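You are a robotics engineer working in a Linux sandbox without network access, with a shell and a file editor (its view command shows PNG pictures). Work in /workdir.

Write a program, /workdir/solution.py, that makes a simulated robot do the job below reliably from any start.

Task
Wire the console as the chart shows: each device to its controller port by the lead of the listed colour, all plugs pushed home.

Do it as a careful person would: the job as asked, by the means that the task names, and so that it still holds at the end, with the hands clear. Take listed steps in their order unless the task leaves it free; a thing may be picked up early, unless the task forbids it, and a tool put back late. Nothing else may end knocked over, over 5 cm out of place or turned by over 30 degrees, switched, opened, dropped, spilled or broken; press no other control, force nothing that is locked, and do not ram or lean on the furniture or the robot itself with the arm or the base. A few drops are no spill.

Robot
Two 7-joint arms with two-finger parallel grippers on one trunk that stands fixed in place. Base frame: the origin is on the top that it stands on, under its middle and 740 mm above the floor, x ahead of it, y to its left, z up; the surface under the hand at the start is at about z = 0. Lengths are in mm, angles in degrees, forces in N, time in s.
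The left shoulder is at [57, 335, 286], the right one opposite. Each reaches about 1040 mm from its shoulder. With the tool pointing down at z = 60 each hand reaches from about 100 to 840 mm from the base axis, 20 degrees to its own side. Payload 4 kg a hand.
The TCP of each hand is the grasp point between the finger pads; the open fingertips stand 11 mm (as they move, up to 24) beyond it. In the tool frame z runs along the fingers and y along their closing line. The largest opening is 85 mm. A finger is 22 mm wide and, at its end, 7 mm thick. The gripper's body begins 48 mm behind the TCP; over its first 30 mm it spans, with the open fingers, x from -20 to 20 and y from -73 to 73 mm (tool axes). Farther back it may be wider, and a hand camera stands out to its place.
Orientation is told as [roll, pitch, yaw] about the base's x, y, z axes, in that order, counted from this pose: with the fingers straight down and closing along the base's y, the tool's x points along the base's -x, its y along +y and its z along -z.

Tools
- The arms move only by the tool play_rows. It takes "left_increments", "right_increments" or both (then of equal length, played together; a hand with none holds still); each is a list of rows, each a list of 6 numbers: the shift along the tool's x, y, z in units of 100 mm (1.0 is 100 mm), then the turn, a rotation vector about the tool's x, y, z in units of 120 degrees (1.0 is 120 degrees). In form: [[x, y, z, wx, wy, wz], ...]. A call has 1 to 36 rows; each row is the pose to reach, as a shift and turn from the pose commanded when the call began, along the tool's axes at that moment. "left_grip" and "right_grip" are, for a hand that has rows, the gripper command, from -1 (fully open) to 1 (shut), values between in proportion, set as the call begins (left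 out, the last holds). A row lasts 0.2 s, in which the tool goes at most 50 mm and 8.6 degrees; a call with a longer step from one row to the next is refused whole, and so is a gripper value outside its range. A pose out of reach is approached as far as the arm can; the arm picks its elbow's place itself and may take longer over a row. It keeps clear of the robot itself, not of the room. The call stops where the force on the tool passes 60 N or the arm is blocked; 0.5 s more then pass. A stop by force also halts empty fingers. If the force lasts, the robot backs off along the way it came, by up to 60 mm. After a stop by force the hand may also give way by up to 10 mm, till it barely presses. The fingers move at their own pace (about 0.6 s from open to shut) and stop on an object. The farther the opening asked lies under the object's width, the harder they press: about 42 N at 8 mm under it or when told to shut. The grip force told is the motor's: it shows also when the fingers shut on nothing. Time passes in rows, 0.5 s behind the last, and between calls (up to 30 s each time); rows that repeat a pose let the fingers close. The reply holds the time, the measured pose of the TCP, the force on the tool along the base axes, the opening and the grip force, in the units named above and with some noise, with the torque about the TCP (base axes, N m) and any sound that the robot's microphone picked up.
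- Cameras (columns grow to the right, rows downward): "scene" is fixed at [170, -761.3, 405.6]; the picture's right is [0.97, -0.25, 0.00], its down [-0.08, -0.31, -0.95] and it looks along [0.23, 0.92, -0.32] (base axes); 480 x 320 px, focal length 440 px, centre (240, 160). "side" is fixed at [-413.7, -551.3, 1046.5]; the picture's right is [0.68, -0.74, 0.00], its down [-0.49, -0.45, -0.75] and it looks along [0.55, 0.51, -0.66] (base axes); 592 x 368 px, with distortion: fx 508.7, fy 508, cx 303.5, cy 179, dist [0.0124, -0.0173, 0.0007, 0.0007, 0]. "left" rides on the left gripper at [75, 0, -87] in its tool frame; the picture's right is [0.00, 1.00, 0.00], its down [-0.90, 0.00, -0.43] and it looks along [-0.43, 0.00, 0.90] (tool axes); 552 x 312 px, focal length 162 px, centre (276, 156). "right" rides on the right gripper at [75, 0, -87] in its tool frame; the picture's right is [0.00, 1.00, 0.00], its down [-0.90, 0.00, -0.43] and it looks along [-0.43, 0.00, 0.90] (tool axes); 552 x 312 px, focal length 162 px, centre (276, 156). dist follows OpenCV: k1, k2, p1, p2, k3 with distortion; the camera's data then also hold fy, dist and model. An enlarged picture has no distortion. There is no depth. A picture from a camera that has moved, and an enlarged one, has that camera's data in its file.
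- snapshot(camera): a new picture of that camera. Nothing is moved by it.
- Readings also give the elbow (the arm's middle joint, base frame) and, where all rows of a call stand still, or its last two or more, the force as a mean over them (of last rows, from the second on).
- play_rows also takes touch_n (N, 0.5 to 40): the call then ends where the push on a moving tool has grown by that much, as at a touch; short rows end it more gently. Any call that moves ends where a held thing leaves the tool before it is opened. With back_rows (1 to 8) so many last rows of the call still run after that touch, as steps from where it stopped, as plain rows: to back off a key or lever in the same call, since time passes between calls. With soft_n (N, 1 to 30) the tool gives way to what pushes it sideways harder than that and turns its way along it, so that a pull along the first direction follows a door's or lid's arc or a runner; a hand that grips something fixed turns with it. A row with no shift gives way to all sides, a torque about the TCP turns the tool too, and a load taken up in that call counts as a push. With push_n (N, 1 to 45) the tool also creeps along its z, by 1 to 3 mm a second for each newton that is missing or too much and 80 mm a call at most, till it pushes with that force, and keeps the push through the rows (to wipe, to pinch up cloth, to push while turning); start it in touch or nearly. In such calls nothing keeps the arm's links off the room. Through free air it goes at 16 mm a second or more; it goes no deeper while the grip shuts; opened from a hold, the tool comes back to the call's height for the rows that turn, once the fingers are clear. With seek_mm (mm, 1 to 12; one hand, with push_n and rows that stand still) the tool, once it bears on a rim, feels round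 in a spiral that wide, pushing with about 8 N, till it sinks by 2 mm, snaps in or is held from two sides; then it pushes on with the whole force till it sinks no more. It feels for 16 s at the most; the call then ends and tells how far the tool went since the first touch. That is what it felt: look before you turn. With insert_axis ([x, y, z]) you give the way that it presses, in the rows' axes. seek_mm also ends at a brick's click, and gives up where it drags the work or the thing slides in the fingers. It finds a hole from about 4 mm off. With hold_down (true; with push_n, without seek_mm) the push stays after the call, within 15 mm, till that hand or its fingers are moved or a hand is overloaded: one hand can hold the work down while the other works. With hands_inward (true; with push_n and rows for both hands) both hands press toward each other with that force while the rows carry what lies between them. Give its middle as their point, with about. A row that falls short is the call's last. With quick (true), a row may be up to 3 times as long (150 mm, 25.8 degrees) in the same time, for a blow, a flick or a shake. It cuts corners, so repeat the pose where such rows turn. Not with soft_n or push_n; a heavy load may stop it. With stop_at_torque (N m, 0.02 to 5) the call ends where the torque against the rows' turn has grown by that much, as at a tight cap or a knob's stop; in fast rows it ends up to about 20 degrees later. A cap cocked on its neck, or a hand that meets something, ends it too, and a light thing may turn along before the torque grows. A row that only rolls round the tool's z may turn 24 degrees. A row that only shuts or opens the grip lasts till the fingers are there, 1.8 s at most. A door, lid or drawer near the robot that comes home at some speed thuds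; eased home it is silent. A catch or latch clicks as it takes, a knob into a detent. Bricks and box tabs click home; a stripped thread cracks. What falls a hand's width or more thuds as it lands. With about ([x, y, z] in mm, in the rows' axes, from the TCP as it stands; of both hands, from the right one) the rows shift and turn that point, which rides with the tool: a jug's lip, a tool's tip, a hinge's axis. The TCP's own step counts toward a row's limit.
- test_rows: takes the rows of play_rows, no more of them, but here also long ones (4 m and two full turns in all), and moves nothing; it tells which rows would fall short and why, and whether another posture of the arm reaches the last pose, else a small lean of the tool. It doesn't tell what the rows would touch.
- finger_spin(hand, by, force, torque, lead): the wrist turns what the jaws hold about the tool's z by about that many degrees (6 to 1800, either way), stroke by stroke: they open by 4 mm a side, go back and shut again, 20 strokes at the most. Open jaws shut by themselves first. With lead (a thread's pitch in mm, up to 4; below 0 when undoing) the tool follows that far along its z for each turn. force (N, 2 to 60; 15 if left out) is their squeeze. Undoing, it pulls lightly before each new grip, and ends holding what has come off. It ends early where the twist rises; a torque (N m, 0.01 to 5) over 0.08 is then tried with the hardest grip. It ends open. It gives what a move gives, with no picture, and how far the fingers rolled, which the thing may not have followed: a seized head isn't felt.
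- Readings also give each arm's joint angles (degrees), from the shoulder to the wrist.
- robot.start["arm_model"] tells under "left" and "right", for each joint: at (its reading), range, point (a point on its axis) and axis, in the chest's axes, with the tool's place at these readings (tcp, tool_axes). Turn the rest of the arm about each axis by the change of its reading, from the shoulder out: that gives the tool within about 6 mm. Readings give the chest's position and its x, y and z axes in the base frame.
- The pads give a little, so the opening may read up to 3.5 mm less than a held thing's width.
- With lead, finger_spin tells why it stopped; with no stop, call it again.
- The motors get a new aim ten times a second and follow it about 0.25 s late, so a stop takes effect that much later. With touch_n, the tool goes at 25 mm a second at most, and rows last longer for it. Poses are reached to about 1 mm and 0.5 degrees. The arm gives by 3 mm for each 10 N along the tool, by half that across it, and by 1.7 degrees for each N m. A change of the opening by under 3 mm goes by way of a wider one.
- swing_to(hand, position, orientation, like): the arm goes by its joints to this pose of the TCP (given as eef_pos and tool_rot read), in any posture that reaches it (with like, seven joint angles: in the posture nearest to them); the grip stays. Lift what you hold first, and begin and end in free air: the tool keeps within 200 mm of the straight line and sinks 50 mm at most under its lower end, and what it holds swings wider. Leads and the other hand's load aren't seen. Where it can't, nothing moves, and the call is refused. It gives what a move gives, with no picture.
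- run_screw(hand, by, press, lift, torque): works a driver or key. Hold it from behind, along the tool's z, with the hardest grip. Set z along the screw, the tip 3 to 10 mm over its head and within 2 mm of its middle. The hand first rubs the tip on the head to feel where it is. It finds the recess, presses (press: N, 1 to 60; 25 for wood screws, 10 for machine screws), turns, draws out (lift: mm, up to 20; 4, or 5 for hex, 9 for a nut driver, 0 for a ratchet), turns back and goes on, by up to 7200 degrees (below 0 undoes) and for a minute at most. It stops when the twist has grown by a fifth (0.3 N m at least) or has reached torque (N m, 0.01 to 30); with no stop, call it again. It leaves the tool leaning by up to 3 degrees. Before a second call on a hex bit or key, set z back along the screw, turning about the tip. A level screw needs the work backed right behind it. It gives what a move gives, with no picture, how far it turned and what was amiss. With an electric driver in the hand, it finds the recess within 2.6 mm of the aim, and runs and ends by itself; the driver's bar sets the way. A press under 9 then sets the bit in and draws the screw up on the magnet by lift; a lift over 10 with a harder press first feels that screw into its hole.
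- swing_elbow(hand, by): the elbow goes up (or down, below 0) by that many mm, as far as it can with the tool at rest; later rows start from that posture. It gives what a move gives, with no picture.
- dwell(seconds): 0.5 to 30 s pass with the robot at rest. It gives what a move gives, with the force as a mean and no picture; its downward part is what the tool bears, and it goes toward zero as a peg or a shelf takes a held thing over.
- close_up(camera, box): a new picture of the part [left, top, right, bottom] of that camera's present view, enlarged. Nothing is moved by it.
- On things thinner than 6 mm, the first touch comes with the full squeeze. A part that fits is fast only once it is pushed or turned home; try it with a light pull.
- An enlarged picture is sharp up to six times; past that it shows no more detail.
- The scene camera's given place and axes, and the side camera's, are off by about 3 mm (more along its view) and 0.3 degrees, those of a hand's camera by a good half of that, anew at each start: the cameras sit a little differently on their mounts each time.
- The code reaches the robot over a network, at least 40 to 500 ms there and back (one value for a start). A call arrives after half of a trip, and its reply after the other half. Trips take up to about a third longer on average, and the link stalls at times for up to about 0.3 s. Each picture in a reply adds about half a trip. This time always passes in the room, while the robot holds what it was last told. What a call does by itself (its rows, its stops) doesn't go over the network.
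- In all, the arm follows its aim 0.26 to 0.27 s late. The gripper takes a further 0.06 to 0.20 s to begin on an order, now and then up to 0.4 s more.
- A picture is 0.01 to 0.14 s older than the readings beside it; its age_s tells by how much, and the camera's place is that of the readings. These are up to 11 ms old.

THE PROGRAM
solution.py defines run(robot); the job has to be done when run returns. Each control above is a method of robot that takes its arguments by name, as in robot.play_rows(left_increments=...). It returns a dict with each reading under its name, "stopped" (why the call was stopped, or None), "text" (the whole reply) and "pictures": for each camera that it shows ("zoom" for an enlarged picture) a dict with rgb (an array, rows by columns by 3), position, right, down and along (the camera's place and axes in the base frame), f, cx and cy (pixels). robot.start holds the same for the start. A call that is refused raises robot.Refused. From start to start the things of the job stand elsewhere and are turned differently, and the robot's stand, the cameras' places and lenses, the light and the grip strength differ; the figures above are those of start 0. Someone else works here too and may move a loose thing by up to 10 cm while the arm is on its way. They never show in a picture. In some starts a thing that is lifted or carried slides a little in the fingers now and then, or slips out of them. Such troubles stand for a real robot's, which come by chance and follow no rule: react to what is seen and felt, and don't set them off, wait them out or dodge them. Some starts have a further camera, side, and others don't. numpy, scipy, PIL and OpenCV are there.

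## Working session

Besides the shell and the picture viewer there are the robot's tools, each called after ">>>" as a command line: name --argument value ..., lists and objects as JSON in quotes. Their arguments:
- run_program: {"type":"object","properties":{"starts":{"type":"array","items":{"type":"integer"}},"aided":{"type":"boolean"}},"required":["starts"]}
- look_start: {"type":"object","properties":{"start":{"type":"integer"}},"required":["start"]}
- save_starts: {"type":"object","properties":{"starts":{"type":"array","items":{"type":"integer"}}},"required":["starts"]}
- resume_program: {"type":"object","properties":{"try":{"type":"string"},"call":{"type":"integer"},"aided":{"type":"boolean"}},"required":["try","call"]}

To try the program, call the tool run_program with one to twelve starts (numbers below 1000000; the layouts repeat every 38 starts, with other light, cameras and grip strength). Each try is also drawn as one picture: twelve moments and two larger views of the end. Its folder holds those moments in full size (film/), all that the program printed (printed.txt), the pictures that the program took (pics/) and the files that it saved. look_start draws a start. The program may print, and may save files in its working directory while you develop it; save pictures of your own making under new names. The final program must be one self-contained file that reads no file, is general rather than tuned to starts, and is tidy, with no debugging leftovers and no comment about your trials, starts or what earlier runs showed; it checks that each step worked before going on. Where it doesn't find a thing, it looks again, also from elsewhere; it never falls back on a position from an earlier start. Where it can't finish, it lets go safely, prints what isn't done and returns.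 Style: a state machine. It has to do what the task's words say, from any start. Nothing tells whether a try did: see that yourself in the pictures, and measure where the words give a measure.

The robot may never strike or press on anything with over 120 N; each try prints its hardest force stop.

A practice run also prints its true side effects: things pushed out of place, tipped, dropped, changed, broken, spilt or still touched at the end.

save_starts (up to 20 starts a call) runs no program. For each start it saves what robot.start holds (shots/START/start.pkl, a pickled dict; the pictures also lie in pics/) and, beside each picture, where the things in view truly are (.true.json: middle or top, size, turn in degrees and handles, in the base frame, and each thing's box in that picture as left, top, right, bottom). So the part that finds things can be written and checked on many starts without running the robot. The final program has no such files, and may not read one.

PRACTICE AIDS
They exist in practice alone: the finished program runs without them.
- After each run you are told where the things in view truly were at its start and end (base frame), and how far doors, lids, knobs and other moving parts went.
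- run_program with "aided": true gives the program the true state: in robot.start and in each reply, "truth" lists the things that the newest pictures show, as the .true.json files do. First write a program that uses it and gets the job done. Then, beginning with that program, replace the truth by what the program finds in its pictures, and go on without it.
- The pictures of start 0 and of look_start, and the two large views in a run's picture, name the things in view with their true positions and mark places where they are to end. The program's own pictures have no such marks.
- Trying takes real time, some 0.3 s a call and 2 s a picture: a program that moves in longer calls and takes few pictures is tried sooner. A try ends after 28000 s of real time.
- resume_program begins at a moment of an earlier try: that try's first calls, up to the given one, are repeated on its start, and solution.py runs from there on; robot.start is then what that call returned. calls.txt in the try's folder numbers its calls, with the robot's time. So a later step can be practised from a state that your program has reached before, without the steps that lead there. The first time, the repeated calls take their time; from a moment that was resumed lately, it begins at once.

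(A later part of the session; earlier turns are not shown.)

```bash
cd /workdir; cat dev/src/h_job.py
```

```text
# ---------------------------------------------------------------- the job

def around(point, half, heights=(0.0,)):
    """The corners and middle of a level square about a point, at each height over it."""
    return point + grid((-half, 0, half), (-half, 0, half), heights)


class Job:
    """The state machine. Each state is a method that does one step, checks it and returns the next state."""
    SETBACKS = 12

    def __init__(self, robot):
        self.robot, self.room, self.table = robot, Room(), Table()
        self.hand = Hand(robot, "left", self.room)
        self.eye = Eye(robot, self.hand)
        self.planner = Planner(self.room, self.table, self.hand)
        self.leads = {}
        self.expected = {}
        self.tried = {colour: [] for colour in COLOURS}
        self.troubles = dict.fromkeys((None, *COLOURS), 0)
        self.chart_view = self.view = self.colour = self.socket = self.step = self.plugs = None
        self.direct = False
        self.pushes = 0

    def run(self):
        state = self.make_room
        while state:
            try:
                state = state()
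            except Setback as setback:
                print(f"Setback in '{state.__name__}': {setback}.")
                self.troubles[self.colour] += 1
                state = self.recover if self.setbacks < self.SETBACKS else None

    @property
    def setbacks(self):
        return sum(self.troubles.values())

    def open_sockets(self, colour):
        return [name for name in self.leads[colour] if name not in self.room.standing]

    @property
    def anchor(self):
        """Where the cord of the present lead is tied by a plug that is home."""
        names = [name for name in self.leads[self.colour] if name in self.room.standing]
        return self.room.seated(names[0]).at(TAIL) if names else None

    @property
    def far_way(self):
        """The way along the console that leads away from the loose leads."""
        return self.room.console.axes[:, 0]

    # ---- getting to know the place

    def make_room(self):
        """Raises both hands and draws the right arm back."""
        right = Hand(self.robot, "right", self.room)
        right.line(right.pose[0] * [1, 1, 0] + 430 * UP)
        right.swing(np.array([0, -30, 0, 100, 0, 95, right.joints[6]]))
        joints, own = right.arm.forward(right.joints)[2][0], self.hand.arm.shoulder
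        self.room.posts += [(joints[0] * [1, 1, 0], joints[1], 55), (joints[1], joints[3], 55), (joints[3], joints[5], 55),
                            (joints[5], right.pose[0], 100), (own * [1, 1, 0], own, 50)]
        self.hand.line(self.hand.pose[0] * [1, 1, 0] + 430 * UP, width=OPEN)
        return self.seek_console

    def seek_console(self):
        for x, y in ((330, 90), (300, -120), (350, 300), (230, 60)):
            view = self.eye.look([np.array([x, y, z]) for z in (560.0, 500.0)], around(np.array([x, y, 0.0]), 300))
            console, score = find_console(view, (x, y))
            if score > 0.5:
                self.room.console = fit_console([view], console)[0]
                self.eye.white = panel_colour(view, self.room.console)
                return self.seek_chart
        raise Setback("the console isn't found")

    def seek_chart(self):
        console = self.room.console
        behind = console.to_base(grid((-260, 0, 260), (130, 230), (0,)))
        points = np.vstack([behind, behind + console.axes[:, 1] * 110 + 200 * UP])
        for x, y, z in np.roll([(0, -50, 470), (-100, 0, 470), (80, -90, 450)], -self.setbacks, 0):
            view = self.eye.look([console.to_base([x, y, z]), console.to_base([x - 60, y, z + 30])], points)
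            chart, score = find_chart(view, console)
            if score > 0.4:
                self.chart_view = self.eye.shoot(chart.to_base(on_card(*grid((-220, 220), (0, 245)).T)))
                self.room.chart = chart = find_chart(self.chart_view, console)[0]
                self.room.wall = self.room.wall or Place(*chart.to_base([0, STAND_DEPTH + 35, 0])[:2], chart.yaw)
                return self.study_console
        raise Setback("the chart isn't found")

    def study_console(self):
        """Looks at the console from all sides: that tells how the camera sits. Reads the chart by its labels."""
        console = self.room.console
        rings = console.to_base(grid((-150, 0, 150), (-80, 55), (DECK,)))
        views, labels = [], {}
        for place, turned in (((120, -90, 270), 0), ((0, -20, 300), 0), ((0, -20, 300), 1), ((-190, -20, 250), 0)):
            places = [console.to_base(np.add(place, shift)) for shift in ((0, 0, 0), (-50, 0, 0), (-50, -30, 50))]
            views.append(self.eye.look(places, rings, -views[-1].axes[:, 0] if turned else None))
            if len(views) == 2:
                near = [self.eye.shoot(console.to_base(grid(xs, (-80, 30), (DECK,)))) for xs in ((-158, 5), (-32, 158))]
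        self.room.console, self.eye.mount = fit_console(views, console, calibrate=True)
        self.eye.white = panel_colour(views[1], self.room.console)
        for view in near:
            view.remount(self.eye.mount)
        for name, (x, _) in SOCKETS.items():
            labels[name] = label_words(near[x >= 0], self.room.console, name)
        rows = read_chart(self.chart_view, self.room.chart, labels)
        print("The chart says:", "; ".join(f"{device} to {port} by {colour}" for device, colour, port in rows))
        self.leads = {colour: sorted((device, port), key=SOCKETS.get) for device, colour, port in rows}
        return self.survey

    def survey(self):
        """Looks over the console and the table around it, and follows the console if it has been moved."""
        console = self.room.console
        points = console.to_base(grid((-250, 60, 370), (-240, -60, 100), (0,)))
        view = self.eye.look([console.to_base(place) for place in ((30, -70, 430), (-20, -20, 430), (0, 0, 480))], points)
        rough, score = find_console(view, (console.x, console.y))
        if score < 0.4:
            return self.seek_console
        moved = np.linalg.norm(rough.to_base([150, 0, 0]) - console.to_base([150, 0, 0])) > 14
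        near = self.eye.shoot(rough.to_base(grid((-165, 165), (-70, 70), (DECK, 100))))
        try:
            fitted = fit_console([near], rough if moved else console)[0]
            print("   console", round(score, 2), np.round([fitted.x - console.x, fitted.y - console.y, fitted.yaw - console.yaw], 1))
            if np.linalg.norm(fitted.to_base([150, 0, 0]) - console.to_base([150, 0, 0])) > 3:
                self.room.console = fitted
        except Setback:
            if moved:
                raise
        self.table.note(view, self.room)
        return self.carry if self.hand.load else self.choose

    # ---- one plug after the other

    def choose(self):
        """Picks the next lead. The farthest go in first, so that no cord is drawn across a finished one."""
        colours = [colour for colour in self.leads if self.open_sockets(colour)]
        if not colours:
            return self.inspect
        self.colour = min(colours, key=lambda c: (self.troubles[c] // 4, -sum(SOCKETS[name][0] for name in self.leads[c])))
        return self.find_plug

    def lookouts(self):
        """Where to look for a plug, the likeliest first: (camera places, points to take in)."""
        console = self.room.console
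        if self.colour in self.expected:
            spot = self.expected[self.colour] * [1, 1, 0]
            yield [spot + [x, 0, 330] for x in (0, 80, -80, 160)], around(spot, 140)
        for x, y, half in ((-270, 0, (110, 290)), (-270, -170, (200, 160)), (-270, 190, (200, 160)),
                           (0, -40, (220, 190)), (-480, 0, (130, 290)), (240, -40, (130, 220))):
            points = console.to_base(grid((x - half[0], x, x + half[0]), (y - half[1], y, y + half[1]), (0,)))
            yield [console.to_base([x + dx, y + dy, 380]) for dx, dy in ((0, 0), (0, 80), (0, -80), (-90, 0))], points

    def find_plug(self):
        for places, points in self.lookouts():
            try:
                self.view = self.eye.look(places, points)
            except Setback:
                continue
            self.table.note(self.view, self.room)
            found = find_plugs(self.view, self.room)
            self.room.lying = [plug for plug in self.room.lying if not self.view.sees(plug.middle)] + sum(found.values(), [])
            self.plugs = found[self.colour][:len(self.open_sockets(self.colour))]
            if self.plugs:
                return self.approach
        raise Setback(f"no loose {self.colour} plug is found")

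    def approach(self):
        steps = self.planner.direct(self.plugs, self.open_sockets(self.colour)[0], self.view, self.far_way)
        self.direct = bool(steps)
        steps = steps or self.planner.aside(self.plugs, self.view)
        if not steps:
            raise Setback(f"the hand has no room at the {self.colour} plug")
        self.step = steps[self.hand.travel([step.posture for step in steps])]
        own = self.room.console.to_own(self.step.plug.middle)[:2]
        print(f"Taking {self.colour} at {np.round(own)} az {(azimuth_of(self.step.plug.axis) - self.room.console.yaw + 180) % 360 - 180:.0f} slant {angle_between(self.step.grip.axis, UP):.0f} cost {self.step.cost:.0f}", self.direct)
        return self.take

    def take(self):
        """Looks at the plug from near, and grips it if it still lies there."""
        hand, step = self.hand, self.step
        view = self.eye.shoot(around(step.plug.middle, 40))
        plug, score = fit_plug([view], self.colour, step.plug, np.eye(3)[:2], [UP], 1.3)
        print("   near", round(score, 2), np.round(plug.middle - step.plug.middle, 1), np.round(angle_between(plug.axis, step.plug.axis)))
        if score < 0.6:
            raise Setback(f"the {self.colour} plug isn't where it was seen")
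        position, axes = taking_pose(plug, step.grip)
        if not hand.line(position + DROP * UP, axes=axes, width=step.width, step=5, touch_n=8):
            raise Setback("the hand was stopped on its way to the plug")
        hand.line(position + (position + DROP * UP - hand.pose[0]) * [1, 1, 0], touch_n=6, step=3)
        if hand.pose[0][2] - position[2] > 2.5:
            raise Setback("the fingers came down on something")
        hand.grip(0)
        if not 10.5 < hand.width < 15:
            raise Setback(f"the fingers closed to {hand.width:.0f} mm, not on a plug")
        held = plug.to_tool(*hand.pose)
        hand.load = Load(Plug(held.middle * [1, 0, 1], unit(held.axis * [1, 0, 1])), self.anchor)
        self.room.lying = [other for other in self.room.lying if np.linalg.norm(other.middle - plug.middle) > 12]
        self.expected[self.colour] = plug.middle
        hand.line(hand.aim[0] + LIFT * UP, step=25)
        self.check_grip()
        if not self.direct:
            return self.lay_down
        return self.hoist if self.anchor is None else self.throw

    def check_grip(self):
        if self.hand.width < 10.5:
            self.hand.load = None
            self.expected[self.colour] = self.hand.pose[0]
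            raise Setback(f"the {self.colour} plug slipped out of the fingers")

    def lay_down(self):
        hand, tried = self.hand, self.tried[self.colour]
        steps = self.planner.layings(self.colour, self.step.grip, self.anchor, hand.load.plug.to_base(*hand.pose), tried)
        if not steps:
            raise Setback("there is no place to lay the plug")
        step = steps[hand.travel([step.posture for step in steps])]
        self.check_grip()
        hand.line(step.position + DROP * UP, step=25)
        hand.line(step.position + 0.3 * UP, touch_n=4, step=3)
        hand.grip(step.width)
        hand.load = None
        hand.line(hand.aim[0] + LIFT * UP, step=25)
        self.expected[self.colour] = step.plug.middle
        tried.append(step.plug.middle)
        if len(tried) % 4 == 0:
            raise Setback(f"the {self.colour} plug has been laid down often")
        return self.find_plug

    def pass_through(self, points, cord_way):
        """Carries the held plug through those of the points that it can reach, on the way to its socket."""
        hand, grip = self.hand, self.hand.load.plug
        ends = self.planner.from_here(self.planner.pluggings(self.socket, grip, cord_way), 0.5)
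        for point in points if ends else ():
            try:
                hand.travel(self.planner.passings(point, grip, ends[0].posture))
            except Setback as e:
                print("   skipped", np.round(point), e)
                continue
            self.check_grip()

    def hoist(self):
        """Lifts the lead by its first plug, so that the other one lands on bare table."""
        self.room.lying = [plug for plug in self.room.lying if plug not in self.plugs]
        self.socket, spot = self.planner.landing(self.colour, self.leads[self.colour], self.tried[self.colour])
        print("   landing", self.socket, np.round(self.room.console.to_own(spot)[:2]))
        self.expected[self.colour] = spot
        self.tried[self.colour].append(spot)
        self.cord_way = unit((spot - self.room.socket(self.socket)) * [1, 1, 0])
        self.pass_through([place * [1, 1, 0] + HANG * UP for place in (self.hand.pose[0], spot)], self.cord_way)
        return self.carry

    def throw(self):
        """Takes the second plug over and beyond the first, so that the cord's loop falls clear of the open sockets."""
        self.socket, self.cord_way = self.open_sockets(self.colour)[0], self.far_way
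        middle = self.room.console.to_base([self.room.console.to_own(self.anchor)[0], 0, 0])
        points = [middle + ahead * self.far_way + z * UP for ahead, z in ((0, 320), (190, 250), (200, 160))]
        beyond = (self.hand.pose[0] - middle) @ self.far_way > 100
        self.pass_through([] if beyond else points, self.cord_way)
        return self.carry

    def carry(self):
        hand = self.hand
        steps = self.planner.from_here(self.planner.pluggings(self.socket, hand.load.plug, self.cord_way), 0.5)
        self.step = steps[hand.travel([step.posture for step in steps])]
        print("   side", round(azimuth_of(self.room.console.axes.T @ self.step.axes[:, 0])), "cost", round(self.step.cost))
        self.check_grip()
        self.pushes = 0
        return self.aim

    def aim(self):
        """Sets the pin just over the socket, as the camera sees it."""
        hand, room, step = self.hand, self.room, self.step
        view = self.eye.shoot(around(room.socket(self.socket), 45))
        rings = find_rings(view, room.console, [name for name in SOCKETS if name not in room.standing], 8)
        print("   rings", len(rings), rings and np.round(ring_errors(view, room.console, rings).mean(0), 2))
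        if not hand.line(step.position + 50 * UP, step=25) or not hand.line(step.position + 21 * UP, step=5, touch_n=6):
            raise Setback("the hand was stopped on its way to the socket")
        self.check_grip()
        view = self.eye.shoot(around(room.socket(self.socket), 13, (0, 25)))
        ring = find_rings(view, room.console, [self.socket], 5)
        forward, sideways = unit(step.axes[:, :2].T * [1, 1, 0])
        error = (room.socket(self.socket) - hand.load.plug.to_base(*hand.pose).at(TIP)) * [1, 1, 0] + 0.8 * forward
        if ring:
            error -= ring_errors(view, room.console, ring)[0, 0] * sideways
        print("   ring", ring and np.round(ring_errors(view, room.console, ring)[0], 2), np.round(error, 1))
        step.position = hand.aim[0] + error - 21 * UP
        return self.push if ring else self.sweep

    def sweep(self):
        """Pushes any cord off the socket with the pin."""
        hand, step = self.hand, self.step
        forward, sideways = unit(step.axes[:, :2].T * [1, 1, 0])
        level = step.position + (TIP - FACE) * UP
        hand.line(level + 7 * UP + 6 * forward, axes=step.axes, step=10)
        hand.line(level - 3 * UP + 6 * forward, touch_n=3, step=2)
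        level[2] = min(hand.pose[0][2], level[2] + 2) + 1.5
        hand.line(level + 6 * forward)
        goals = []
        for way, reach in ((forward, 26), (sideways, 16), (-sideways, 16), (-forward, 16)):
            path = level + np.outer(np.arange(0, reach + 1, 2), way)
            free = hand_fits(self.room, path, np.tile(step.axes, (len(path), 1, 1)), 2 * RADIUS) > 1.5
            goals += [path[max(np.argmin(np.r_[free, False]) - 1, 0)]] * 2 + [level]
        hand.line(*goals, step=8, touch_n=8)
        print("   swept", hand.reply["stopped"])
        self.eye.shoot(around(self.room.socket(self.socket), 13, (0, 25)))
        return self.push

    def push(self):
        hand, step = self.hand, self.step
        above = step.position + 18 * UP
        hand.line(above, above, axes=step.axes, step=10)
        hand.line(above, above, push_n=26, seek_mm=5 + 3 * self.pushes, insert_axis=hand.load.plug.axis.tolist())
        self.pushes += 1
        print("   depth", round(DECK - hand.load.plug.to_base(*hand.pose).at(TIP)[2], 1), np.round((hand.pose[0] - step.position)[:2], 1), round(float(angle_between(hand.pose[1][:, 2], step.axes[:, 2])), 1), hand.heard("snap"))
        if hand.heard("snap"):
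            return self.let_go
        self.eye.shoot(around(self.room.socket(self.socket), 13, (0, 25)))
        hand.line(hand.aim[0] + 22 * UP, step=6)
        self.check_grip()
        if self.pushes < 3:
            return self.sweep
        hand.line(step.position + HOVER * UP, axes=step.axes, step=25)
        raise Setback(f"the plug didn't go home in {self.socket}")

    def let_go(self):
        hand = self.hand
        hand.grip(AJAR + 2)
        hand.load = None
        hand.line(hand.aim[0] - BACK * hand.aim[1][:, 2], step=15)
        plug = self.room.seated(self.socket)
        view = self.eye.shoot(around(plug.middle, 20, (-20, 35)))
        fitted, score = fit_plug([view], self.colour, plug, [UP], [], 1.0)
        print("   standing", round(score, 2), np.round(fitted.middle[2] - plug.middle[2], 1))
        self.room.standing[self.socket] = self.colour
        hand.line(hand.aim[0] + 70 * UP, step=25)
        print(f"The {self.colour} plug is home in {self.socket}.")
        return self.find_plug if self.open_sockets(self.colour) else self.survey

    def inspect(self):
        console = self.room.console
        for place in ((0, -230, 260), (-260, -60, 260), (200, -100, 280)):
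            self.eye.look([console.to_base(np.add(place, shift)) for shift in ((0, 0, 0), (-50, 40, 30), (0, 80, 60))], console.to_base(grid((-170, 170), (-70, 70), (DECK, 100))))
        return None

    def recover(self):
        hand = self.hand
        if hand.load:
            return self.lay_down
        if hand.pose[0][2] < 130:
            hand.line(hand.pose[0] + 8 * UP, width=OPEN, step=2)
            hand.line(hand.pose[0] + LIFT * UP, step=25)
        return self.choose if self.leads else self.seek_console


def run(robot):
    Job(robot).run()
```

```bash
cd /workdir; cat dev/src/c_view.py dev/src/d_console.py dev/src/f_plugs.py; cat dev/wrap.py dev/brief.sh dev/at.py dev/replay.py
```

```text
# ---------------------------------------------------------------- pictures

class View:
    """A picture of the hand camera with the camera's place, corrected for how it sits on its mount."""

    def __init__(self, picture, mount, white):
        self.rgb = np.asarray(picture["rgb"])[..., :3].astype(np.float32)
        self.white = white
        self.f, self.centre = picture["f"], np.array([picture["cx"], picture["cy"]])
        given = np.column_stack([picture[name] for name in ("right", "down", "along")])
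        self.given = np.array(picture["position"], float), Rotation.from_matrix(given).as_matrix()
        self.remount(mount)

    def remount(self, mount):
        position, axes = self.given
        self.position = position + axes @ mount[:3]
        self.axes = axes @ Rotation.from_rotvec(mount[3:6], degrees=True).as_matrix()

    @cached_property
    def colours(self):
        """For each colour of lead, and for the table's wood, how far each pixel is of it (0 to 1)."""
        balanced = cv2.GaussianBlur(self.rgb, (0, 0), 0.7) / self.white
        level = balanced.max(2)
        r, g, b = np.moveaxis(balanced / (level[..., None] + 0.01), -1, 0)
        lit = ramp(level, 0.08, 0.16)
        maps = {"red": ramp(r - np.maximum(g, b), 0.34, 0.52) * lit,
                "yellow": ramp(np.minimum(r, g) - b, 0.27, 0.42) * ramp(g / (r + 0.01), 0.6, 0.7) * lit,
                "green": ramp(g - np.maximum(r, b), 0.07, 0.22) * lit,
                "blue": ramp(b - np.maximum(r, g), 0.1, 0.3) * lit,
                "white": ramp(np.minimum(r, b), 0.7, 0.88) * ramp(level, 0.45, 0.7)}
        maps["wood"] = ramp(r - b, 0.15, 0.25) * ramp(level, 0.2, 0.3) * (1 - np.max(list(maps.values()), 0))
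        return {name: image.astype(np.float32) for name, image in maps.items()}

    def depth(self, points):
        return (points - self.position) @ self.axes[:, 2]

    def project(self, points):
        local = (np.asarray(points, float) - self.position) @ self.axes
        return self.centre + self.f * local[..., :2] / np.maximum(local[..., 2:], 1.0)

    def rays(self, pixels):
        flat = (pixels - self.centre) / self.f
        return np.concatenate([flat, np.ones_like(flat[..., :1])], -1) @ self.axes.T

    def at_height(self, pixels, z):
        """Where the rays through the pixels meet a level plane."""
        rays = self.rays(pixels)
        return self.position + rays * ((z - self.position[2]) / np.minimum(rays[..., 2], -1e-3))[..., None]

    def holds(self, pixels, rim=0):
        size = np.array(self.rgb.shape[1::-1])
        return ((pixels >= rim) & (pixels <= size - 1 - rim)).all(-1)

    def sees(self, points):
        return self.holds(self.project(points)) & in_clear_view((points - self.position) @ self.axes)

    def sample(self, image, points):
        return lookup(image, self.project(points))


def lookup(image, pixels):
    """The image's values between its pixels."""
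    flat = np.clip(pixels, -1e4, 1e4).reshape(-1, 2).astype(np.float32)
    padded = np.pad(flat, ((0, -len(flat) % 1024), (0, 0))).reshape(-1, 1024, 2)
    values = cv2.remap(image, padded, None, cv2.INTER_LINEAR, borderMode=cv2.BORDER_REPLICATE)
    return values.reshape(-1, *image.shape[2:])[:len(flat)].reshape(*pixels.shape[:-1], *image.shape[2:])


class Eye:
    """The camera on a hand."""

    def __init__(self, robot, hand):
        self.robot, self.hand = robot, hand
        self.lens = robot.start["pictures"][hand.side]
        self.mount = np.zeros(6)
        self.white = np.full(3, 200.0)

    def shoot(self, points):
        """A picture from where the hand is, enlarged as far as it still takes in the points."""
        position, axes = self.hand.pose
        local = (np.asarray(points, float) - position - axes @ CAMERA_AT) @ axes @ CAMERA_AXES
        size = np.array(self.lens["rgb"].shape[1::-1], float)
        pixels = [self.lens["cx"], self.lens["cy"]] + self.lens["f"] * local[:, :2] / np.maximum(local[:, 2:], 1.0)
        low, high = np.clip(pixels.min(0) - 3, 0, size), np.clip(pixels.max(0) + 3, 0, size)
        share = max(((high - low) / size).max(), 1 / 6)
        if share > 0.9:
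            picture = self.robot.snapshot(camera=self.hand.side)["pictures"][self.hand.side]
        else:
            half = share * size / 2
            middle = np.clip((low + high) / 2, half, size - half)
            box = np.clip([middle - half, middle + half], 0, size).ravel().tolist()
            picture = self.robot.close_up(camera=self.hand.side, box=box)["pictures"]["zoom"]
        return View(picture, self.mount, self.white)

    def look(self, places, points, across=None):
        """A picture of the points from the first of the places that the camera can be brought to."""
        for place in places:
            try:
                self.hand.travel(self.hand.stances_to_look(place, points, across)[:6])
            except Setback:
                continue
            return self.shoot(points)
        raise Setback("the camera can't be brought to look there")


# ---------------------------------------------------------------- the console

def peak_of(scores):
    """The highest score and its place (column, row), to a fraction of a cell."""
    row, column = np.unravel_index(scores.argmax(), scores.shape)
    place = np.array([column, row], float)
    if 0 < row < scores.shape[0] - 1 and 0 < column < scores.shape[1] - 1:
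        for k, (a, b, c) in enumerate((scores[row, column - 1:column + 2], scores[row - 1:row + 2, column])):
            place[k] += 0.5 * (a - c) / min(a - 2 * b + c, -1e-9)
    return float(scores[row, column]), place


def sheet(xs, ys, z):
    """Points of a level plane, laid out like a picture's pixels."""
    x, y = np.meshgrid(xs, ys)
    return np.dstack([x, y, np.full(x.shape, z)])


def find_console(view, around):
    """The console's rough place, by its dark and light halves and its outline; and how well that fits."""
    x, y, _ = np.moveaxis(sheet(np.arange(-180, 181, 5), np.arange(-125, 126, 5), DECK), -1, 0)
    outside = ((np.abs(x) > CONSOLE_HALF[0]) | (np.abs(y) > CONSOLE_HALF[1])).astype(np.float32)
    light = ((y > -13) | (y < -97) | (np.abs(x) > 153)).astype(np.float32)[4:-4, 4:-4]
    brightness = np.log(view.rgb.mean(2) + 10)
    warmth = ramp((view.rgb[..., 0] - view.rgb[..., 2]) / (view.rgb[..., 0] + view.rgb[..., 2] + 20), -0.15, 0.35)
    span = np.arange(-520, 521, 5)
    plane = sheet(span, span, DECK)
    best = (-1.0, None)
    for yaw in range(-180, 180, 4):
        place = Place(*around[:2], yaw)
        seen = view.sample(np.dstack([brightness, warmth]), place.to_base(plane))
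        scores = (cv2.matchTemplate(seen[4:-4, 4:-4, 0].copy(), light, cv2.TM_CCOEFF_NORMED)
                  + cv2.matchTemplate(seen[..., 1].copy(), outside, cv2.TM_CCOEFF_NORMED)) / 2
        score, cell = peak_of(scores)
        if score > best[0]:
            best = score, Place(*place.to_base([*(span[0] + 5 * cell + [180, 125]), 0])[:2], yaw)
    return best[1], best[0]


def find_rings(view, console, names, reach):
    """Where in the picture the sockets' rings are, each sought within reach of its expected place."""
    cell = 0.5
    radius = np.linalg.norm(sheet(*[np.arange(-13, 13.1, cell)] * 2, 0), axis=-1)
    disc = ramp(RING - radius, -0.4, 0.4).astype(np.float32)
    mask = ((radius > 4.5) & (radius < 13)).astype(np.float32)
    span = np.arange(-13 - reach, 13.1 + reach, cell)
    found = {}
    for name in names:
        socket = np.array([*SOCKETS[name], 0])
        pixels = view.project(console.to_base(sheet(span, span, DECK) + socket))
        if not view.sees(console.to_base(grid((-11, 11), (-11, 11), (DECK,)) + socket)).all():
            continue
        patch = lookup(view.rgb.max(2), pixels)
        scores = cv2.matchTemplate(patch, disc if name in PORTS else 1 - disc, cv2.TM_CCOEFF_NORMED, mask=mask)
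        score, place = peak_of(np.nan_to_num(scores, posinf=0, neginf=0))
        offset = place * cell - reach
        if score > 0.8 and np.abs(offset).max() < reach - cell:
            found[name] = view.project(console.to_base(socket + [*offset, DECK]))
    return found


def ring_errors(view, console, rings):
    """How far, in mm across the line of sight, the rings are seen from where the console has them."""
    points = console.to_base([[*SOCKETS[name], DECK] for name in rings])
    return (view.project(points) - list(rings.values())) * view.depth(points)[:, None] / view.f


def fit_console(views, console, calibrate=False, reach=14):
    """The console's place from its rings; to calibrate, the camera's place on its mount is fitted along with it."""
    def errors(x):
        if calibrate:
            for view in views:
                view.remount(x[3:])
        parts = [ring_errors(view, Place(*x[:3]), rings).ravel() for view, rings in zip(views, sightings) if rings]
        return np.concatenate(parts + [0.04 * x[3:6], 0.3 * x[6:]])

    x = np.r_[console.x, console.y, console.yaw, np.zeros(6 * calibrate)]
    for _ in range(2):
        sightings = [find_rings(view, Place(*x[:3]), SOCKETS, reach) for view in views]
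        if sum(map(len, sightings)) < 3:
            raise Setback("the console's sockets aren't seen")
        x = least_squares(errors, x, loss="soft_l1", f_scale=0.3).x
        reach = 5
    if np.median(np.abs(errors(x))) > 1.0:
        raise Setback("the console's sockets don't fit its pattern")
    return Place(*x[:3]), x[3:]


def panel_colour(view, console):
    """The colour of the console's light half, which serves as white."""
    points = console.to_base(grid((-105, -81, -43, -19, 19, 43, 81, 105), (33, 40, 47), (DECK,)))
    return np.median(view.sample(view.rgb, points), 0)


# ---------------------------------------------------------------- the plugs

# Points on and around a plug's outline: along its axis, across it, and the weight of its colour there.
OUTLINE = np.vstack([np.c_[points, np.full(len(points), weight / len(points))] for weight, points in (
    (0.40, grid((-12, -7, -2.5, 2, 7), (-5.2, 0, 5.2))),
    (0.20, grid((FACE - 1.3,), (-4.5, -2, 2, 4.5))),
    (0.15, grid((REAR + 1.3,), (-5, 5))),
    (0.25, np.vstack([grid((-19, -21.5, -24), (-1.4, 1.4)), grid((-28, -31), (0,))])),
    (-0.40, grid((-12, -7, -2.5, 2, 7), (-7.8, 7.8))),
    (-0.25, grid((FACE + 1.3, FACE + 4), (-4.7, 4.7))),
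    (-0.15, grid((FACE + 3, 19, 29, 33), (0,))),
    (-0.20, grid((REAR - 1.5, -23), (-5.8, 5.8))))])


def plug_scores(view, colour, middles, axes):
    """How well plugs in these poses match the picture (1 at best)."""
    sight = unit(middles - view.position)
    side = unit(np.cross(axes, sight))
    cosine = np.abs((axes * sight).sum(-1, keepdims=True))
    along, across, weight = OUTLINE.T
    end = np.sign(along) * (np.minimum(np.abs(along - FACE), np.abs(along - REAR)) < 4.5)
    bulge = end * np.sqrt(np.maximum(RADIUS ** 2 - across ** 2, 0)) * cosine / np.sqrt(1.05 - cosine ** 2)
    points = middles[:, None] + (along + bulge)[..., None] * axes[:, None] + across[:, None] * side[:, None]
    pixels = view.project(points)
    return np.where(view.holds(pixels), lookup(view.colours[colour], pixels), 0.5) @ weight


def fit_plug(views, colour, plug, moves, turns, span=1.0):
    """The best pose near the given one, and its score. It may shift along the moves and turn about the turns."""
    ways = len(moves) + len(turns)
    steps = grid(*[np.arange(-2, 3) if ways < 5 else (-1, 0, 1)] * ways)
    for size in span * np.array([2.0, 2.0, 1.5, 1.0, 1.0, 0.6, 0.4, 0.25]):
        middles = plug.middle + size * steps[:, :len(moves)] @ np.reshape(moves, (-1, 3))
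        axes = unit(plug.axis + np.cross(size * 0.06 * steps[:, len(moves):] @ np.reshape(turns, (-1, 3)), plug.axis))
        scores = np.mean([plug_scores(view, colour, middles, axes) for view in views], 0)
        best = scores > scores.max() - 0.003
        plug = Plug(middles[best].mean(0), unit(axes[best].mean(0)))
    return plug, float(scores.max())


def in_plain_sight(view, room, points):
    """Whether nothing known stands between the camera and each point."""
    sight = points[:, None] + np.linspace(0, 0.9, 30)[:, None] ** 2 * (view.position - points)[:, None]
    balls = room.fixed_balls()
    past = segment_distance(balls[:, :3], points[:, None], view.position) - balls[:, 3]
    return (view.sees(points) & (past.min(1) > 0)
            & (np.minimum(room.to_ground(sight), room.to_things(sight)).min(1) > 0))


def find_plugs(view, room):
    """For each colour, the plugs that lie on the table or the console, the clearest first."""
    cell = 1.5
    radius = np.linalg.norm(sheet(*[np.arange(-15, 15.1, cell)] * 2, 0), axis=-1)
    core, around = radius < 5.5, (radius > 9) & (radius < 15)
    kernel = (core / core.sum() - around / around.sum()).astype(np.float32)
    tries = grid(np.arange(-12, 13, 3), (-1.5, 0, 1.5), np.arange(0, 360, 15))
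    axes = heading(tries[:, 2])
    shifts = tries[:, :1] * axes + tries[:, 1:2] * np.cross(UP, axes)
    found = []
    for ground, (length, width) in ((0.0, (650, 450)), (DECK, CONSOLE_HALF + 15)):
        plane = room.console.to_base(sheet(np.arange(-length, length, cell), np.arange(-width, width, cell), ground + RADIUS))
        pixels, seen = view.project(plane), view.sees(plane)
        for colour in COLOURS:
            if colour == "white" and ground:
                continue
            blobs = cv2.filter2D(lookup(view.colours[colour], pixels) * seen, -1, kernel)
            peaks = (blobs > 0.36) & (blobs == cv2.dilate(blobs, np.ones((11, 11))))
            spots = plane[peaks][np.argsort(-blobs[peaks])]
            for spot in spots[(room.ground(spots) == ground) & in_plain_sight(view, room, spots)][:15]:
                scores = plug_scores(view, colour, spot + shifts, axes)
                if scores.max() > 0.4:
                    guess = Plug(spot + shifts[scores.argmax()], axes[scores.argmax()])
                    found.append((colour, *fit_plug([view], colour, guess, np.eye(3)[:2], [UP], 0.6)))
    plugs = {colour: [] for colour in COLOURS}
    for colour, plug, score in sorted(found, key=lambda entry: -entry[2]):
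        others = [other.at(np.array([-32.0, -20, -8, 4])) for other in plugs[colour]]
        apart = [segment_distance(other, view.position, plug.middle).min() for other in others]
        if (score > (0.7 if colour == "white" else 0.6) and min(apart, default=99) > 9
                and in_plain_sight(view, room, plug.middle[None])[0]):
            plugs[colour].append(plug)
    return plugs


def clutter(view, room, points):
    """How far each point on the ground is covered by a lead, as the picture shows it."""
    painted = np.max([view.sample(view.colours[name], points) for name in COLOURS if name != "white"], 0)
    white = view.sample(view.colours["white"], points) * ~room.on_console(points, 10)
    return np.maximum(painted, white) * view.sees(points)


# ======== DEV RECORDER
import pickle as _pk, time as _tm, traceback as _tb
class _Rec:
    def __init__(s, robot):
        s.r = robot; s.start = robot.start; s.Refused = robot.Refused; s.log = [('start', {}, s._slim(robot.start), 0)]; s.n = 0; s.film = []
        s.cam = 'side' if 'side' in s.start['pictures'] else 'scene'; p = s.start['pictures'][s.cam]
        l = (grid((130, 520), (-250, 330), (0, 260)) - p['position']) @ np.column_stack([p[k] for k in ('right', 'down', 'along')]); px = [p['cx'], p['cy']] + p['f'] * l[:, :2] / l[:, 2:]
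        sz = p['rgb'].shape[1::-1]; s.box = np.clip([px.min(0), px.max(0)], 0, sz).ravel().tolist()
    def _slim(s, o):
        o = dict(o); o['pictures'] = {k: {**v, 'rgb': cv2.imencode('.png', v['rgb'])[1]} for k, v in o.get('pictures', {}).items()}; return o
    def __getattr__(s, name):
        def f(**kw):
            t = _tm.time(); s.n += 1
            try: o = getattr(s.r, name)(**kw)
            except s.r.Refused as e:
                print(f'   [{s.n}] {name} REFUSED', e); s.log.append((name, kw, {'refused': str(e)}, 0)); raise
            s.log.append((name, kw, s._slim(o), _tm.time() - t))
            if 'left_eef_pos' in o:
                h = 'right' if kw.get('hand') == 'right' or 'right_increments' in kw else 'left'
                ex = [l[:150] for l in o['text'].split('\n') if not l.startswith(('time_s', 'left_', 'right_', 'chest', 'left joints', 'right joints'))]
                print(f'   [{s.n}] t={o["time_s"]} ({_tm.time()-t:.0f}) {name[:5]} {h[0]}', o[h + '_eef_pos'], 'F', o[h + '_force'], 'w', o[h + '_grip_width'], 'q', np.round(o[h + '_joint angles']).astype(int).tolist(), *ex)
                if name == 'swing_to' and h == 'left' and o['left_grip_width'] < 15:
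                    z = s.r.close_up(camera=s.cam, box=s.box); s.film.append((s.n, cv2.imencode('.jpg', z['pictures']['zoom']['rgb'])[1]))
            else: print(f'   [{s.n}] {name}')
            return o
        return f
_run = run
def run(robot):
    r = _Rec(robot); t = _tm.time()
    try: _run(r)
    except Exception: print(_tb.format_exc())
    _pk.dump(r.log, open('log.pkl', 'wb'))
    _pk.dump(r.film, open('film.pkl', 'wb'))
    print(' ' * 4000 + 'real %.0f s' % (_tm.time() - t))
#!/bin/bash
# brief.sh RUN starts... : one compact line per event
r=$1; shift
for s in "$@"; do echo "== $s"; awk '/^   \[/{match($0,/\[[0-9]+\]/); n=substr($0,RSTART+1,RLENGTH-2); next} /^ *$/{next} /^ *real|^The chart/{next} {print n": "$0}' /workdir/runs/${r}_start$s/printed.txt | sed -E 's/ +/ /g; s/\. / /g; s/\.\]/]/g; s/\[ /[/g; s/ \]/]/g; s/Setback in /!! /; s/The (.*) plug is home in/HOME/; s/Taking /T /' | awk '{if ($2 ~ /^(T|!!)/) printf "\n%s",$0; else {$1=""; printf " |%s",$0}} END{print ""}' | cut -c1-${W:-330} | uniq -f1 -c | sed -E 's/^ +1 //; s/^ +//' ; done
# at.py RUNSTART:n,n ... : the program's picture at (or first after) my call number n; fN = film frame
import sys,pickle
from lib import *
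I=[];N=[];cols=3;W=552;C={}
for a in sys.argv[1:]:
    if a.startswith('cols='): cols=int(a[5:]); continue
    if a.startswith('w='): W=int(a[2:]); continue
    r,ns=a.split(':'); r=r if 'start' in r else r.replace('_','_start')
    L=C.get(r) or C.setdefault(r,readlog(r))
    for n in ns.split(','):
        if n[0]=='f':
            F=pickle.load(open(f'/workdir/runs/{r}/film.pkl','rb')); lo,hi=map(int,n[1:].split('-'))
            P=[(k,cv2.imdecode(j,-1)) for k,j in F if lo<=k<=hi]
        else:
            lo,hi=map(int,n.split('-')) if '-' in n else (int(n),10**6)
            P=[(k,list(L[k][2]['pictures'].values())[0]['rgb']) for k in range(lo,min(hi+1,len(L))) if L[k][2].get('pictures')]
            if '-' not in n: P=P[:1]
        for k,i in P: I.append(cv2.resize(i,(W,int(W*i.shape[0]/i.shape[1])),interpolation=cv2.INTER_AREA)); N.append(f'{r[9:]}:{k}')
mont(I,cols,'/workdir/view/a.png',N)
# replay(run, n): runs that try's own solution.py against its log up to call n; returns (module, job)
import pickle,glob,types,sys,io,contextlib
import numpy as np, cv2
class Stop(BaseException): pass
def replay(run,n,quiet=True):
    d=glob.glob(f'/workdir/runs/{run}')[0]
    L=pickle.load(open(d+'/log.pkl','rb'))
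    for _,kw,o,t in L:
        for p in o.get('pictures',{}).values(): p['rgb']=cv2.imdecode(p['rgb'],-1)
    M=types.ModuleType('old'); sys.modules['old']=M
    exec(open(d+'/solution.py').read().split('# ======== DEV')[0],M.__dict__)
    class R:
        class Refused(Exception): pass
        start=L[0][2]; i=0
        def __getattr__(s,name):
            def f(**kw):
                s.i+=1
                if s.i>n or s.i>=len(L): raise Stop()
                assert L[s.i][0]==name,(s.i,L[s.i][0],name)
                if 'refused' in L[s.i][2]: raise s.Refused(L[s.i][2]['refused'])
                return L[s.i][2]
            return f
    job=M.Job(R())
    try:
        with contextlib.redirect_stdout(io.StringIO() if quiet else sys.stdout): job.run()
    except Stop: pass
    return M,job,L
```

```bash
cd /workdir; dev/brief.sh 011 4 8 10; ls runs | tail -20
```

```text
== 4

20: !! 'study_console': a row of the chart can't be read for certain. | console 0.67 [-0.3 -0.3 0]
42: T white at [-254 -10] az 4 slant 35 cost 145 True | near 0.9 [-0.2 -0.5 0] 4.0 | landing OUT 3 [320 -140] | side 135 cost 36 | rings 4 [-0.55 -0.12] | ring [-0.26 -0] [-0.6 0.2 0] | depth 14.6 [-0.3 0.7] 3.7 True | standing 0.8 0.0 | HOME OUT 3.
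68: T white at [435 -42] az 4 slant 35 cost 129 True | near 0.94 [0.6 -0.1 0] 1.0 | side -180 cost 79 | rings 1 [-0.63 -0.03] | ring [-0.44 0.13] [0.3 0.9 0] | depth 14.4 [-1.3 0.4] 3.1 True | standing 0.39 2.6 | HOME READY LAMP. | console 0.67 [-0 0.2 0]
93: T red at [-284 -44] az -4 slant 35 cost 189 True | near 1.0 [-0.2 -0.6 0] 0.0 | landing BUZZER [320 -120] | side -165 cost 133 | rings 1 [-0.23 0.14] | ring [-0.28 -0.11] [0.3 1.1 0] | depth 18.6 [4.3 -2.7] 0.6 False | swept None | depth 18.6 [-6.7 0.2] 0.7 False | swept None | depth 18.8 [-6.4 5.1] 0.2 False
137: !! 'push': the plug didn't go home in BUZZER.
149: T red at [317 -40] az -68 slant 50 cost 255 True | near 1.0 [0.2 -0.3 0] 2.0 | landing BUZZER [240 -180] | side -30 cost 213 | rings 1 [0.18 0.04] | ring [0.22 -0.09] [0.1 -1.4 -0] | depth 12.7 [-0.8 0.4] 6.8 True | standing 0.98 -0.3 | HOME BUZZER.
177: T red at [246 -123] az 32 slant 90 cost 19 False | near 1.0 [0.1 0 0] 1.0
187: !! 'lay_down': the red plug has been laid down often.
193: T red at [256 -59] az 74 slant 50 cost 257 True | near 1.0 [0.1 -0.3 0] 0.0 | side 150 cost 80 | rings 3 [-0.42 0.04] | ring {} [0.7 0.5 -0] | swept None | depth 9.3 [1 2.5] 3.3 False | swept None | depth 15.6 [-2.9 -2.5] 4.5 True | standing 0.98 -0.8 | HOME OUT 1. | console 0.64 [0 0 0]
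231: T yellow at [-271 -122] az -20 slant 35 cost 130 True | near 1.0 [-0.5 -0.3 0] 1.0 | landing GUARD SWITCH [-300 -20] | side -15 cost 58 | rings 1 [-0.09 -0.14] | ring [0.12 -0.19] [-0.8 -0.6 -0] | depth 13.0 [-0.4 -0.4] 3.5 True | standing 1.0 -0.6 | HOME GUARD SWITCH.
253: T yellow at [-226 68] az -142 slant 90 cost 27 False | near 1.0 [-0.1 1.2 0] 1.0
267: T yellow at [-222 -5] az -45 slant 35 cost 215 True | near 1.0 [0.2 -0.2 0] 1.0 | side 120 cost 69 | rings 4 [-0.33 -0.17] | ring [-0.44 -0.46] [0.9 0.6 0] | depth 13.2 [-0.1 -0.1] 4.4 True | standing 0.69 -0.3 | HOME IN 4. | console 0.61 [0.1 -0.2 0.1]
293: T blue at [-287 181] az 20 slant 35 cost 203 True | near 1.0 [0.2 0.3 0] 1.0 | landing CUBE SENSOR [40 -200] | side -15 cost 178 | rings 1 [-0.23 -0.17] | ring [-0.26 -0.13] [-0.8 -1.3 0] | depth 14.5 [-0.1 0.5] 4.2 True | standing 1.0 -0.7 | HOME CUBE SENSOR.
4 315: !! 'approach': the hand has no room at the blue plug.
324: T green at [-270 65] az -4 slant 35 cost 120 True | near 1.0 [-0.2 -0.2 0] 0.0 | landing START BUTTON [-300 -140] | side -15 cost 135 | rings 1 [-0.27 0.02] | ring [-0.15 -0.18] [-1.2 -0.8 0] | depth 14.2 [-0.1 0] 2.6 True | standing 0.92 -0.7 | HOME START BUTTON.
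347: T green at [-363 -199] az -127 slant 35 cost 120 True | near 1.0 [0.2 0 0] 0.0 | side 135 cost 60 | rings 3 [-0.2 -0.28] | ring [-0.26 -0.15] [1.5 -0 0] | depth 12.8 [-2.5 0.4] 3.9 True | standing 0.82 0.7 | HOME IN 2. | console 0.6 [0.1 0 0.1]
373: T blue at [-9 -175] az -37 slant 130 cost 168 False | near 0.97 [0.8 0.6 0] 1.0
390: T blue at [262 -78] az -24 slant 50 cost 174 True | near 1.0 [0.3 0.1 0] 0.0 | side 165 cost 66 | rings 1 [-0.33 0.02] | ring [-0.21 -0.13] [0.3 1.6 0] | depth 13.3 [-1.3 -0.8] 5.4 True | standing 0.95 -0.7 | HOME IN 1.
== 8
| console 0.71 [-0 -0.5 -0]
26: T white at [-218 38] az -2 slant 35 cost 153 True | near 0.91 [0.3 -0.8 0] 2.0 | landing OUT 3 [340 -60] | side 165 cost 38 | rings 4 [-0.78 -0.13] | ring [-0.51 -0.29] [1.1 -1.2 0] | depth 13.0 [-0.6 -0.1] 3.4 True | standing 0.83 0.0 | HOME OUT 3.
50: T white at [349 8] az 30 slant 50 cost 265 True | near 0.98 [0 0.2 0] 2.0 | side -165 cost 60 | rings 1 [-0.78 0.18] | ring [-0.66 -0.03] [2.2 0.1 0] | depth 12.6 [-1.8 -0.5] 5.9 True | standing 0.39 4.0 | HOME READY LAMP. | console 0.72 [-0.2 -0.4 0]
73: T red at [-236 -35] az -16 slant 70 cost 108 False | near 1.0 [-0.2 -0.5 0] 0.0
86: T red at [-200 -41] az -17 slant 35 cost 145 True | near 1.0 [-0.2 -0.3 0] 0.0 | landing OUT 1 [-160 -200] | side 75 cost 93 | rings 4 [-0.27 0.08] | ring [-0.09 0.11] [1.4 -0.4 0] | depth 12.7 [-1.4 -2] 3.7 True | standing 1.0 -1.2 | HOME OUT 1.
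109: T red at [-133 -161] az -128 slant 70 cost 129 False | near 1.0 [0.5 0.7 0] 1.0
123: T red at [-281 -63] az -159 slant 42 cost 267 True | near 1.0 [0.6 -0 0] 1.0 | side -165 cost 104 | rings 2 [-0.98 0.23] | ring [-0.75 0.03] [0.5 0.5 0] | depth 12.7 [0.3 -1.4] 1.6 False | swept None | depth 14.9 [-0 -1.2] 2.2 True | standing 0.94 -0.4 | HOME BUZZER. | console 0.68 [0.2 -0.3 -0]
158: T yellow at [-244 -132] az -10 slant 35 cost 117 True | near 0.99 [-0.1 -0.3 0] 1.0 | landing GUARD SWITCH [-300 -20] | side -15 cost 57 | rings 4 [-0.51 -0.25] | ring [-0.11 -0.16] [0.9 0.2 0] | depth 12.1 [-1.8 -0.9] 3.7 True | standing 1.0 -0.6 | HOME GUARD SWITCH.
179: T yellow at [-363 6] az -157 slant 35 cost 133 True | near 1.0 [-0 -0.2 0] 1.0 | side 120 cost 33 | rings 4 [-0.23 -0.24] | ring {} [1.6 -0.2 -0] | swept None | depth 14.6 [-1 -0.8] 3.3 True | standing 0.8 -0.8 | HOME IN 4.
207: !! 'survey': the console's sockets aren't seen.
210: T blue at [-208 207] az -1 slant 50 cost 342 True | near 1.0 [1.8 0.2 0] 1.0 | landing IN 1 [-320 -200] | side 30 cost 85 | rings 2 [-0.93 -0.44] | ring [-0.94 -0.03] [-1.2 0.1 0] | depth 12.7 [0.2 -1.4] 3.8 True | standing 0.98 -1.1 | HOME IN 1.
231: T blue at [-319 -113] az -159 slant 42 cost 266 True | near 1.0 [0.9 0.8 0] 0.0 | side -165 cost 102 | rings 2 [-0.83 0.27] | ring [-0.36 -0.08] [-0.1 1.2 0] | depth 15.2 [0.8 -1.2] 2.6 True | standing 1.0 -0.7 | HOME CUBE SENSOR. | console 0.63 [0 -0.4 -0]
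257: T green at [-222 111] az 2 slant 35 cost 110 True | near 1.0 [1.1 0.3 0] 0.0 | landing START BUTTON [-300 -140] | side -15 cost 119 | rings 2 [-0.98 -0.32] | ring [-0.66 -0.04] [-1.9 -0.1 0] | depth 12.4 [1.1 -0.5] 2.5 True | standing 1.0 -0.4 | HOME START BUTTON.
280: T green at [-423 -104] az -149 slant 35 cost 223 True | near 1.0 [-0.1 0.4 0] 0.0 | side 90 cost 98 | rings 2 [-0.27 -0.65] | ring [0.15 -0.45] [0.6 -0.8 -0] | depth 14.8 [-0.6 -0.4] 3.0 True | standing 0.99 -0.7 | HOME IN 2. | console 0.62 [0.1 -0.4 -0]
== 10
| console 0.7 [0.2 0.8 -0]
26: T white at [-205 -6] az 4 slant 35 cost 151 True | near 0.91 [-0.1 0.5 0] 5.0 | landing READY LAMP [340 -20] | side -165 cost 42 | rings 4 [0.52 -0.51] | ring [0.16 -0.49] [-0.6 1 -0] | depth 14.7 [0.8 -1.6] 8.9 True | standing 0.39 3.0 | HOME READY LAMP.
65: T white at [278 9] az -31 slant 42 cost 229 True | near 0.9 [-1.3 -0.6 0] 4.0 | side 180 cost 97 | rings 3 [0.82 -0.22] | ring [0.58 -0.24] [0.2 1 -0] | depth 14.3 [-0.1 -1] 8.9 True | standing 0.84 0.4 | HOME OUT 3. | console 0.71 [0.4 0.5 -0]
88: T red at [-237 -51] az 12 slant 35 cost 107 True | near 1.0 [-0.4 0.6 0] 0.0 | landing BUZZER [360 -40] | side -165 cost 115 | rings 2 [0.62 -0.55] | ring [0.38 -0.13] [1 1 -0] | depth 12.5 [-1.7 -1.6] 3.3 True | standing 0.86 -0.7 | HOME BUZZER.
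121: T red at [391 -10] az -21 slant 35 cost 109 True | near 1.0 [0 0.4 0] 0.0 | side 165 cost 71 | rings 3 [0.3 -0.23] | ring [0.04 -0.11] [1 -0.4 -0] | depth 12.5 [-1 -0.4] 4.6 True | standing 0.99 -1.3 | HOME OUT 1. | console 0.67 [0.5 0.7 -0]
145: T yellow at [-229 -145] az 18 slant 35 cost 168 True | near 0.99 [0 0.1 0] 0.0 | landing GUARD SWITCH [-120 -200] | side -15 cost 113 | rings 4 [0.4 0.02] | ring [0.33 -0.18] [-0.7 -0.2 -0] | depth 15.3 [-0.9 -2.4] 9.1 True | standing 1.0 -0.3 | HOME GUARD SWITCH.
170: T yellow at [-131 -163] az -81 slant 70 cost 77 False | near 1.0 [0.3 -0.1 0] 2.0
183: T yellow at [-239 -145] az -109 slant 50 cost 229 True | near 1.0 [-0 0.1 0] 0.0 | side -165 cost 24 | rings 3 [0.09 0.01] | ring [0.15 -0.38] [0.4 0.4 -0] | depth 16.9 [-0.4 -1.6] 5.2 True | standing 1.0 0.6 | HOME IN 4. | console 0.64 [-0 1.1 -0]
210: T blue at [-204 212] az 8 slant 42 cost 300 True | near 1.0 [-0.3 -0.7 0] 1.0 | landing IN 1 [-320 -200] | side 30 cost 50 | rings 2 [1.4 -0.01] | ring [0.37 -0.07] [0.4 -1.5 -0] | depth 15.0 [-1.7 -0.9] 9.1 True | standing 0.94 -0.8 | HOME IN 1.
232: T blue at [-235 -145] az -118 slant 50 cost 348 True | near 1.0 [-0.1 1.1 0] 1.0 | side 180 cost 190 | rings 2 [0.53 -0.26] | ring {} [1 0.9 -0] | swept None | depth 15.5 [-1.9 -2.6] 1.3 True | standing 0.15 0.9 | HOME CUBE SENSOR. | console 0.64 [-0.3 0.8 0.1]
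262: T green at [-219 67] az 4 slant 35 cost 108 True | near 1.0 [-0.5 0.3 0] 1.0 | landing START BUTTON [-280 -160] | side -15 cost 127 | rings 0 {} | ring [0.39 -0.26] [0.4 -1.2 -0] | depth 13.1 [-1.3 -1] 4.4 True | standing 0.91 -0.9 | HOME START BUTTON.
287: T green at [-401 -92] az -134 slant 35 cost 205 True | near 1.0 [1.6 -0.2 0] 0.0 | side 90 cost 95 | rings 2 [0.14 0.2] | ring [0.23 -0.04] [0.9 -0.3 -0] | depth 16.9 [-0.6 -2] 6.1 True | standing 1.0 -0.5 | HOME IN 2. | console 0.64 [0.2 0.6 -0.1]
009_start13
009_start15
009_start18
009_start3
009_start4
009_start6
009_start7
009_start9
010_start1
010_start10
010_start13
010_start6
011_start0
011_start1
011_start10
011_start13
011_start22
011_start4
011_start6
011_start8
```

```bash
cd /workdir; ls runs/011_start4 runs/011_start4/film | head -40; cd dev; tail -n 12 ../runs/011_start4/printed.txt | cut -c1-200;  python at.py 011_4:405-430 011_8:300-320 011_10:305-325 cols=3 w=600
```

```text
runs/011_start4:
calls.txt
film
film.pkl
film.png
log.pkl
pics
printed.txt
solution.py

runs/011_start4/film:
00_0s.png
01_35s.png
02_70s.png
03_122s.png
04_199s.png
05_255s.png
06_382s.png
07_493s.png
08_688s.png
09_960s.png
10_1068s.png
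11_1245s.png
The blue plug is home in IN 1.
   [409] t=1217.2 (5) swing l [370.3, 121.3, 333.4] F [0.2, -0.6, 0.2] w 22.4 q [4, 16, -32, 87, 1, 85, 144]
   [410] close_up
   [411] close_up
   [412] t=1225.4 (4) swing l [255.5, 156.7, 218.5] F [0.3, -0.5, 0.2] w 22.4 q [-20, 21, -110, 138, 55, 66, 56]
   [413] close_up
   [414] t=1231.8 (4) swing l [321.6, 244.3, 222.9] F [-0.1, -0.4, 0.9] w 22.4 q [-38, 14, -65, 117, 13, 63, -20]
   [415] t=1237.0 (3) swing l [387.5, 332.5, 226.6] F [0.6, 0.2, 0.9] w 22.4 q [-51, 22, -22, 114, -33, 67, -100]
   [416] close_up
   [417] t=1244.5 (4) swing l [254.3, 22.0, 188.8] F [-0.7, -0.2, -0.5] w 22.4 q [65, 40, -30, 98, 44, 91, -104]
   [418] close_up
                                                                                                                                                                                                        
```

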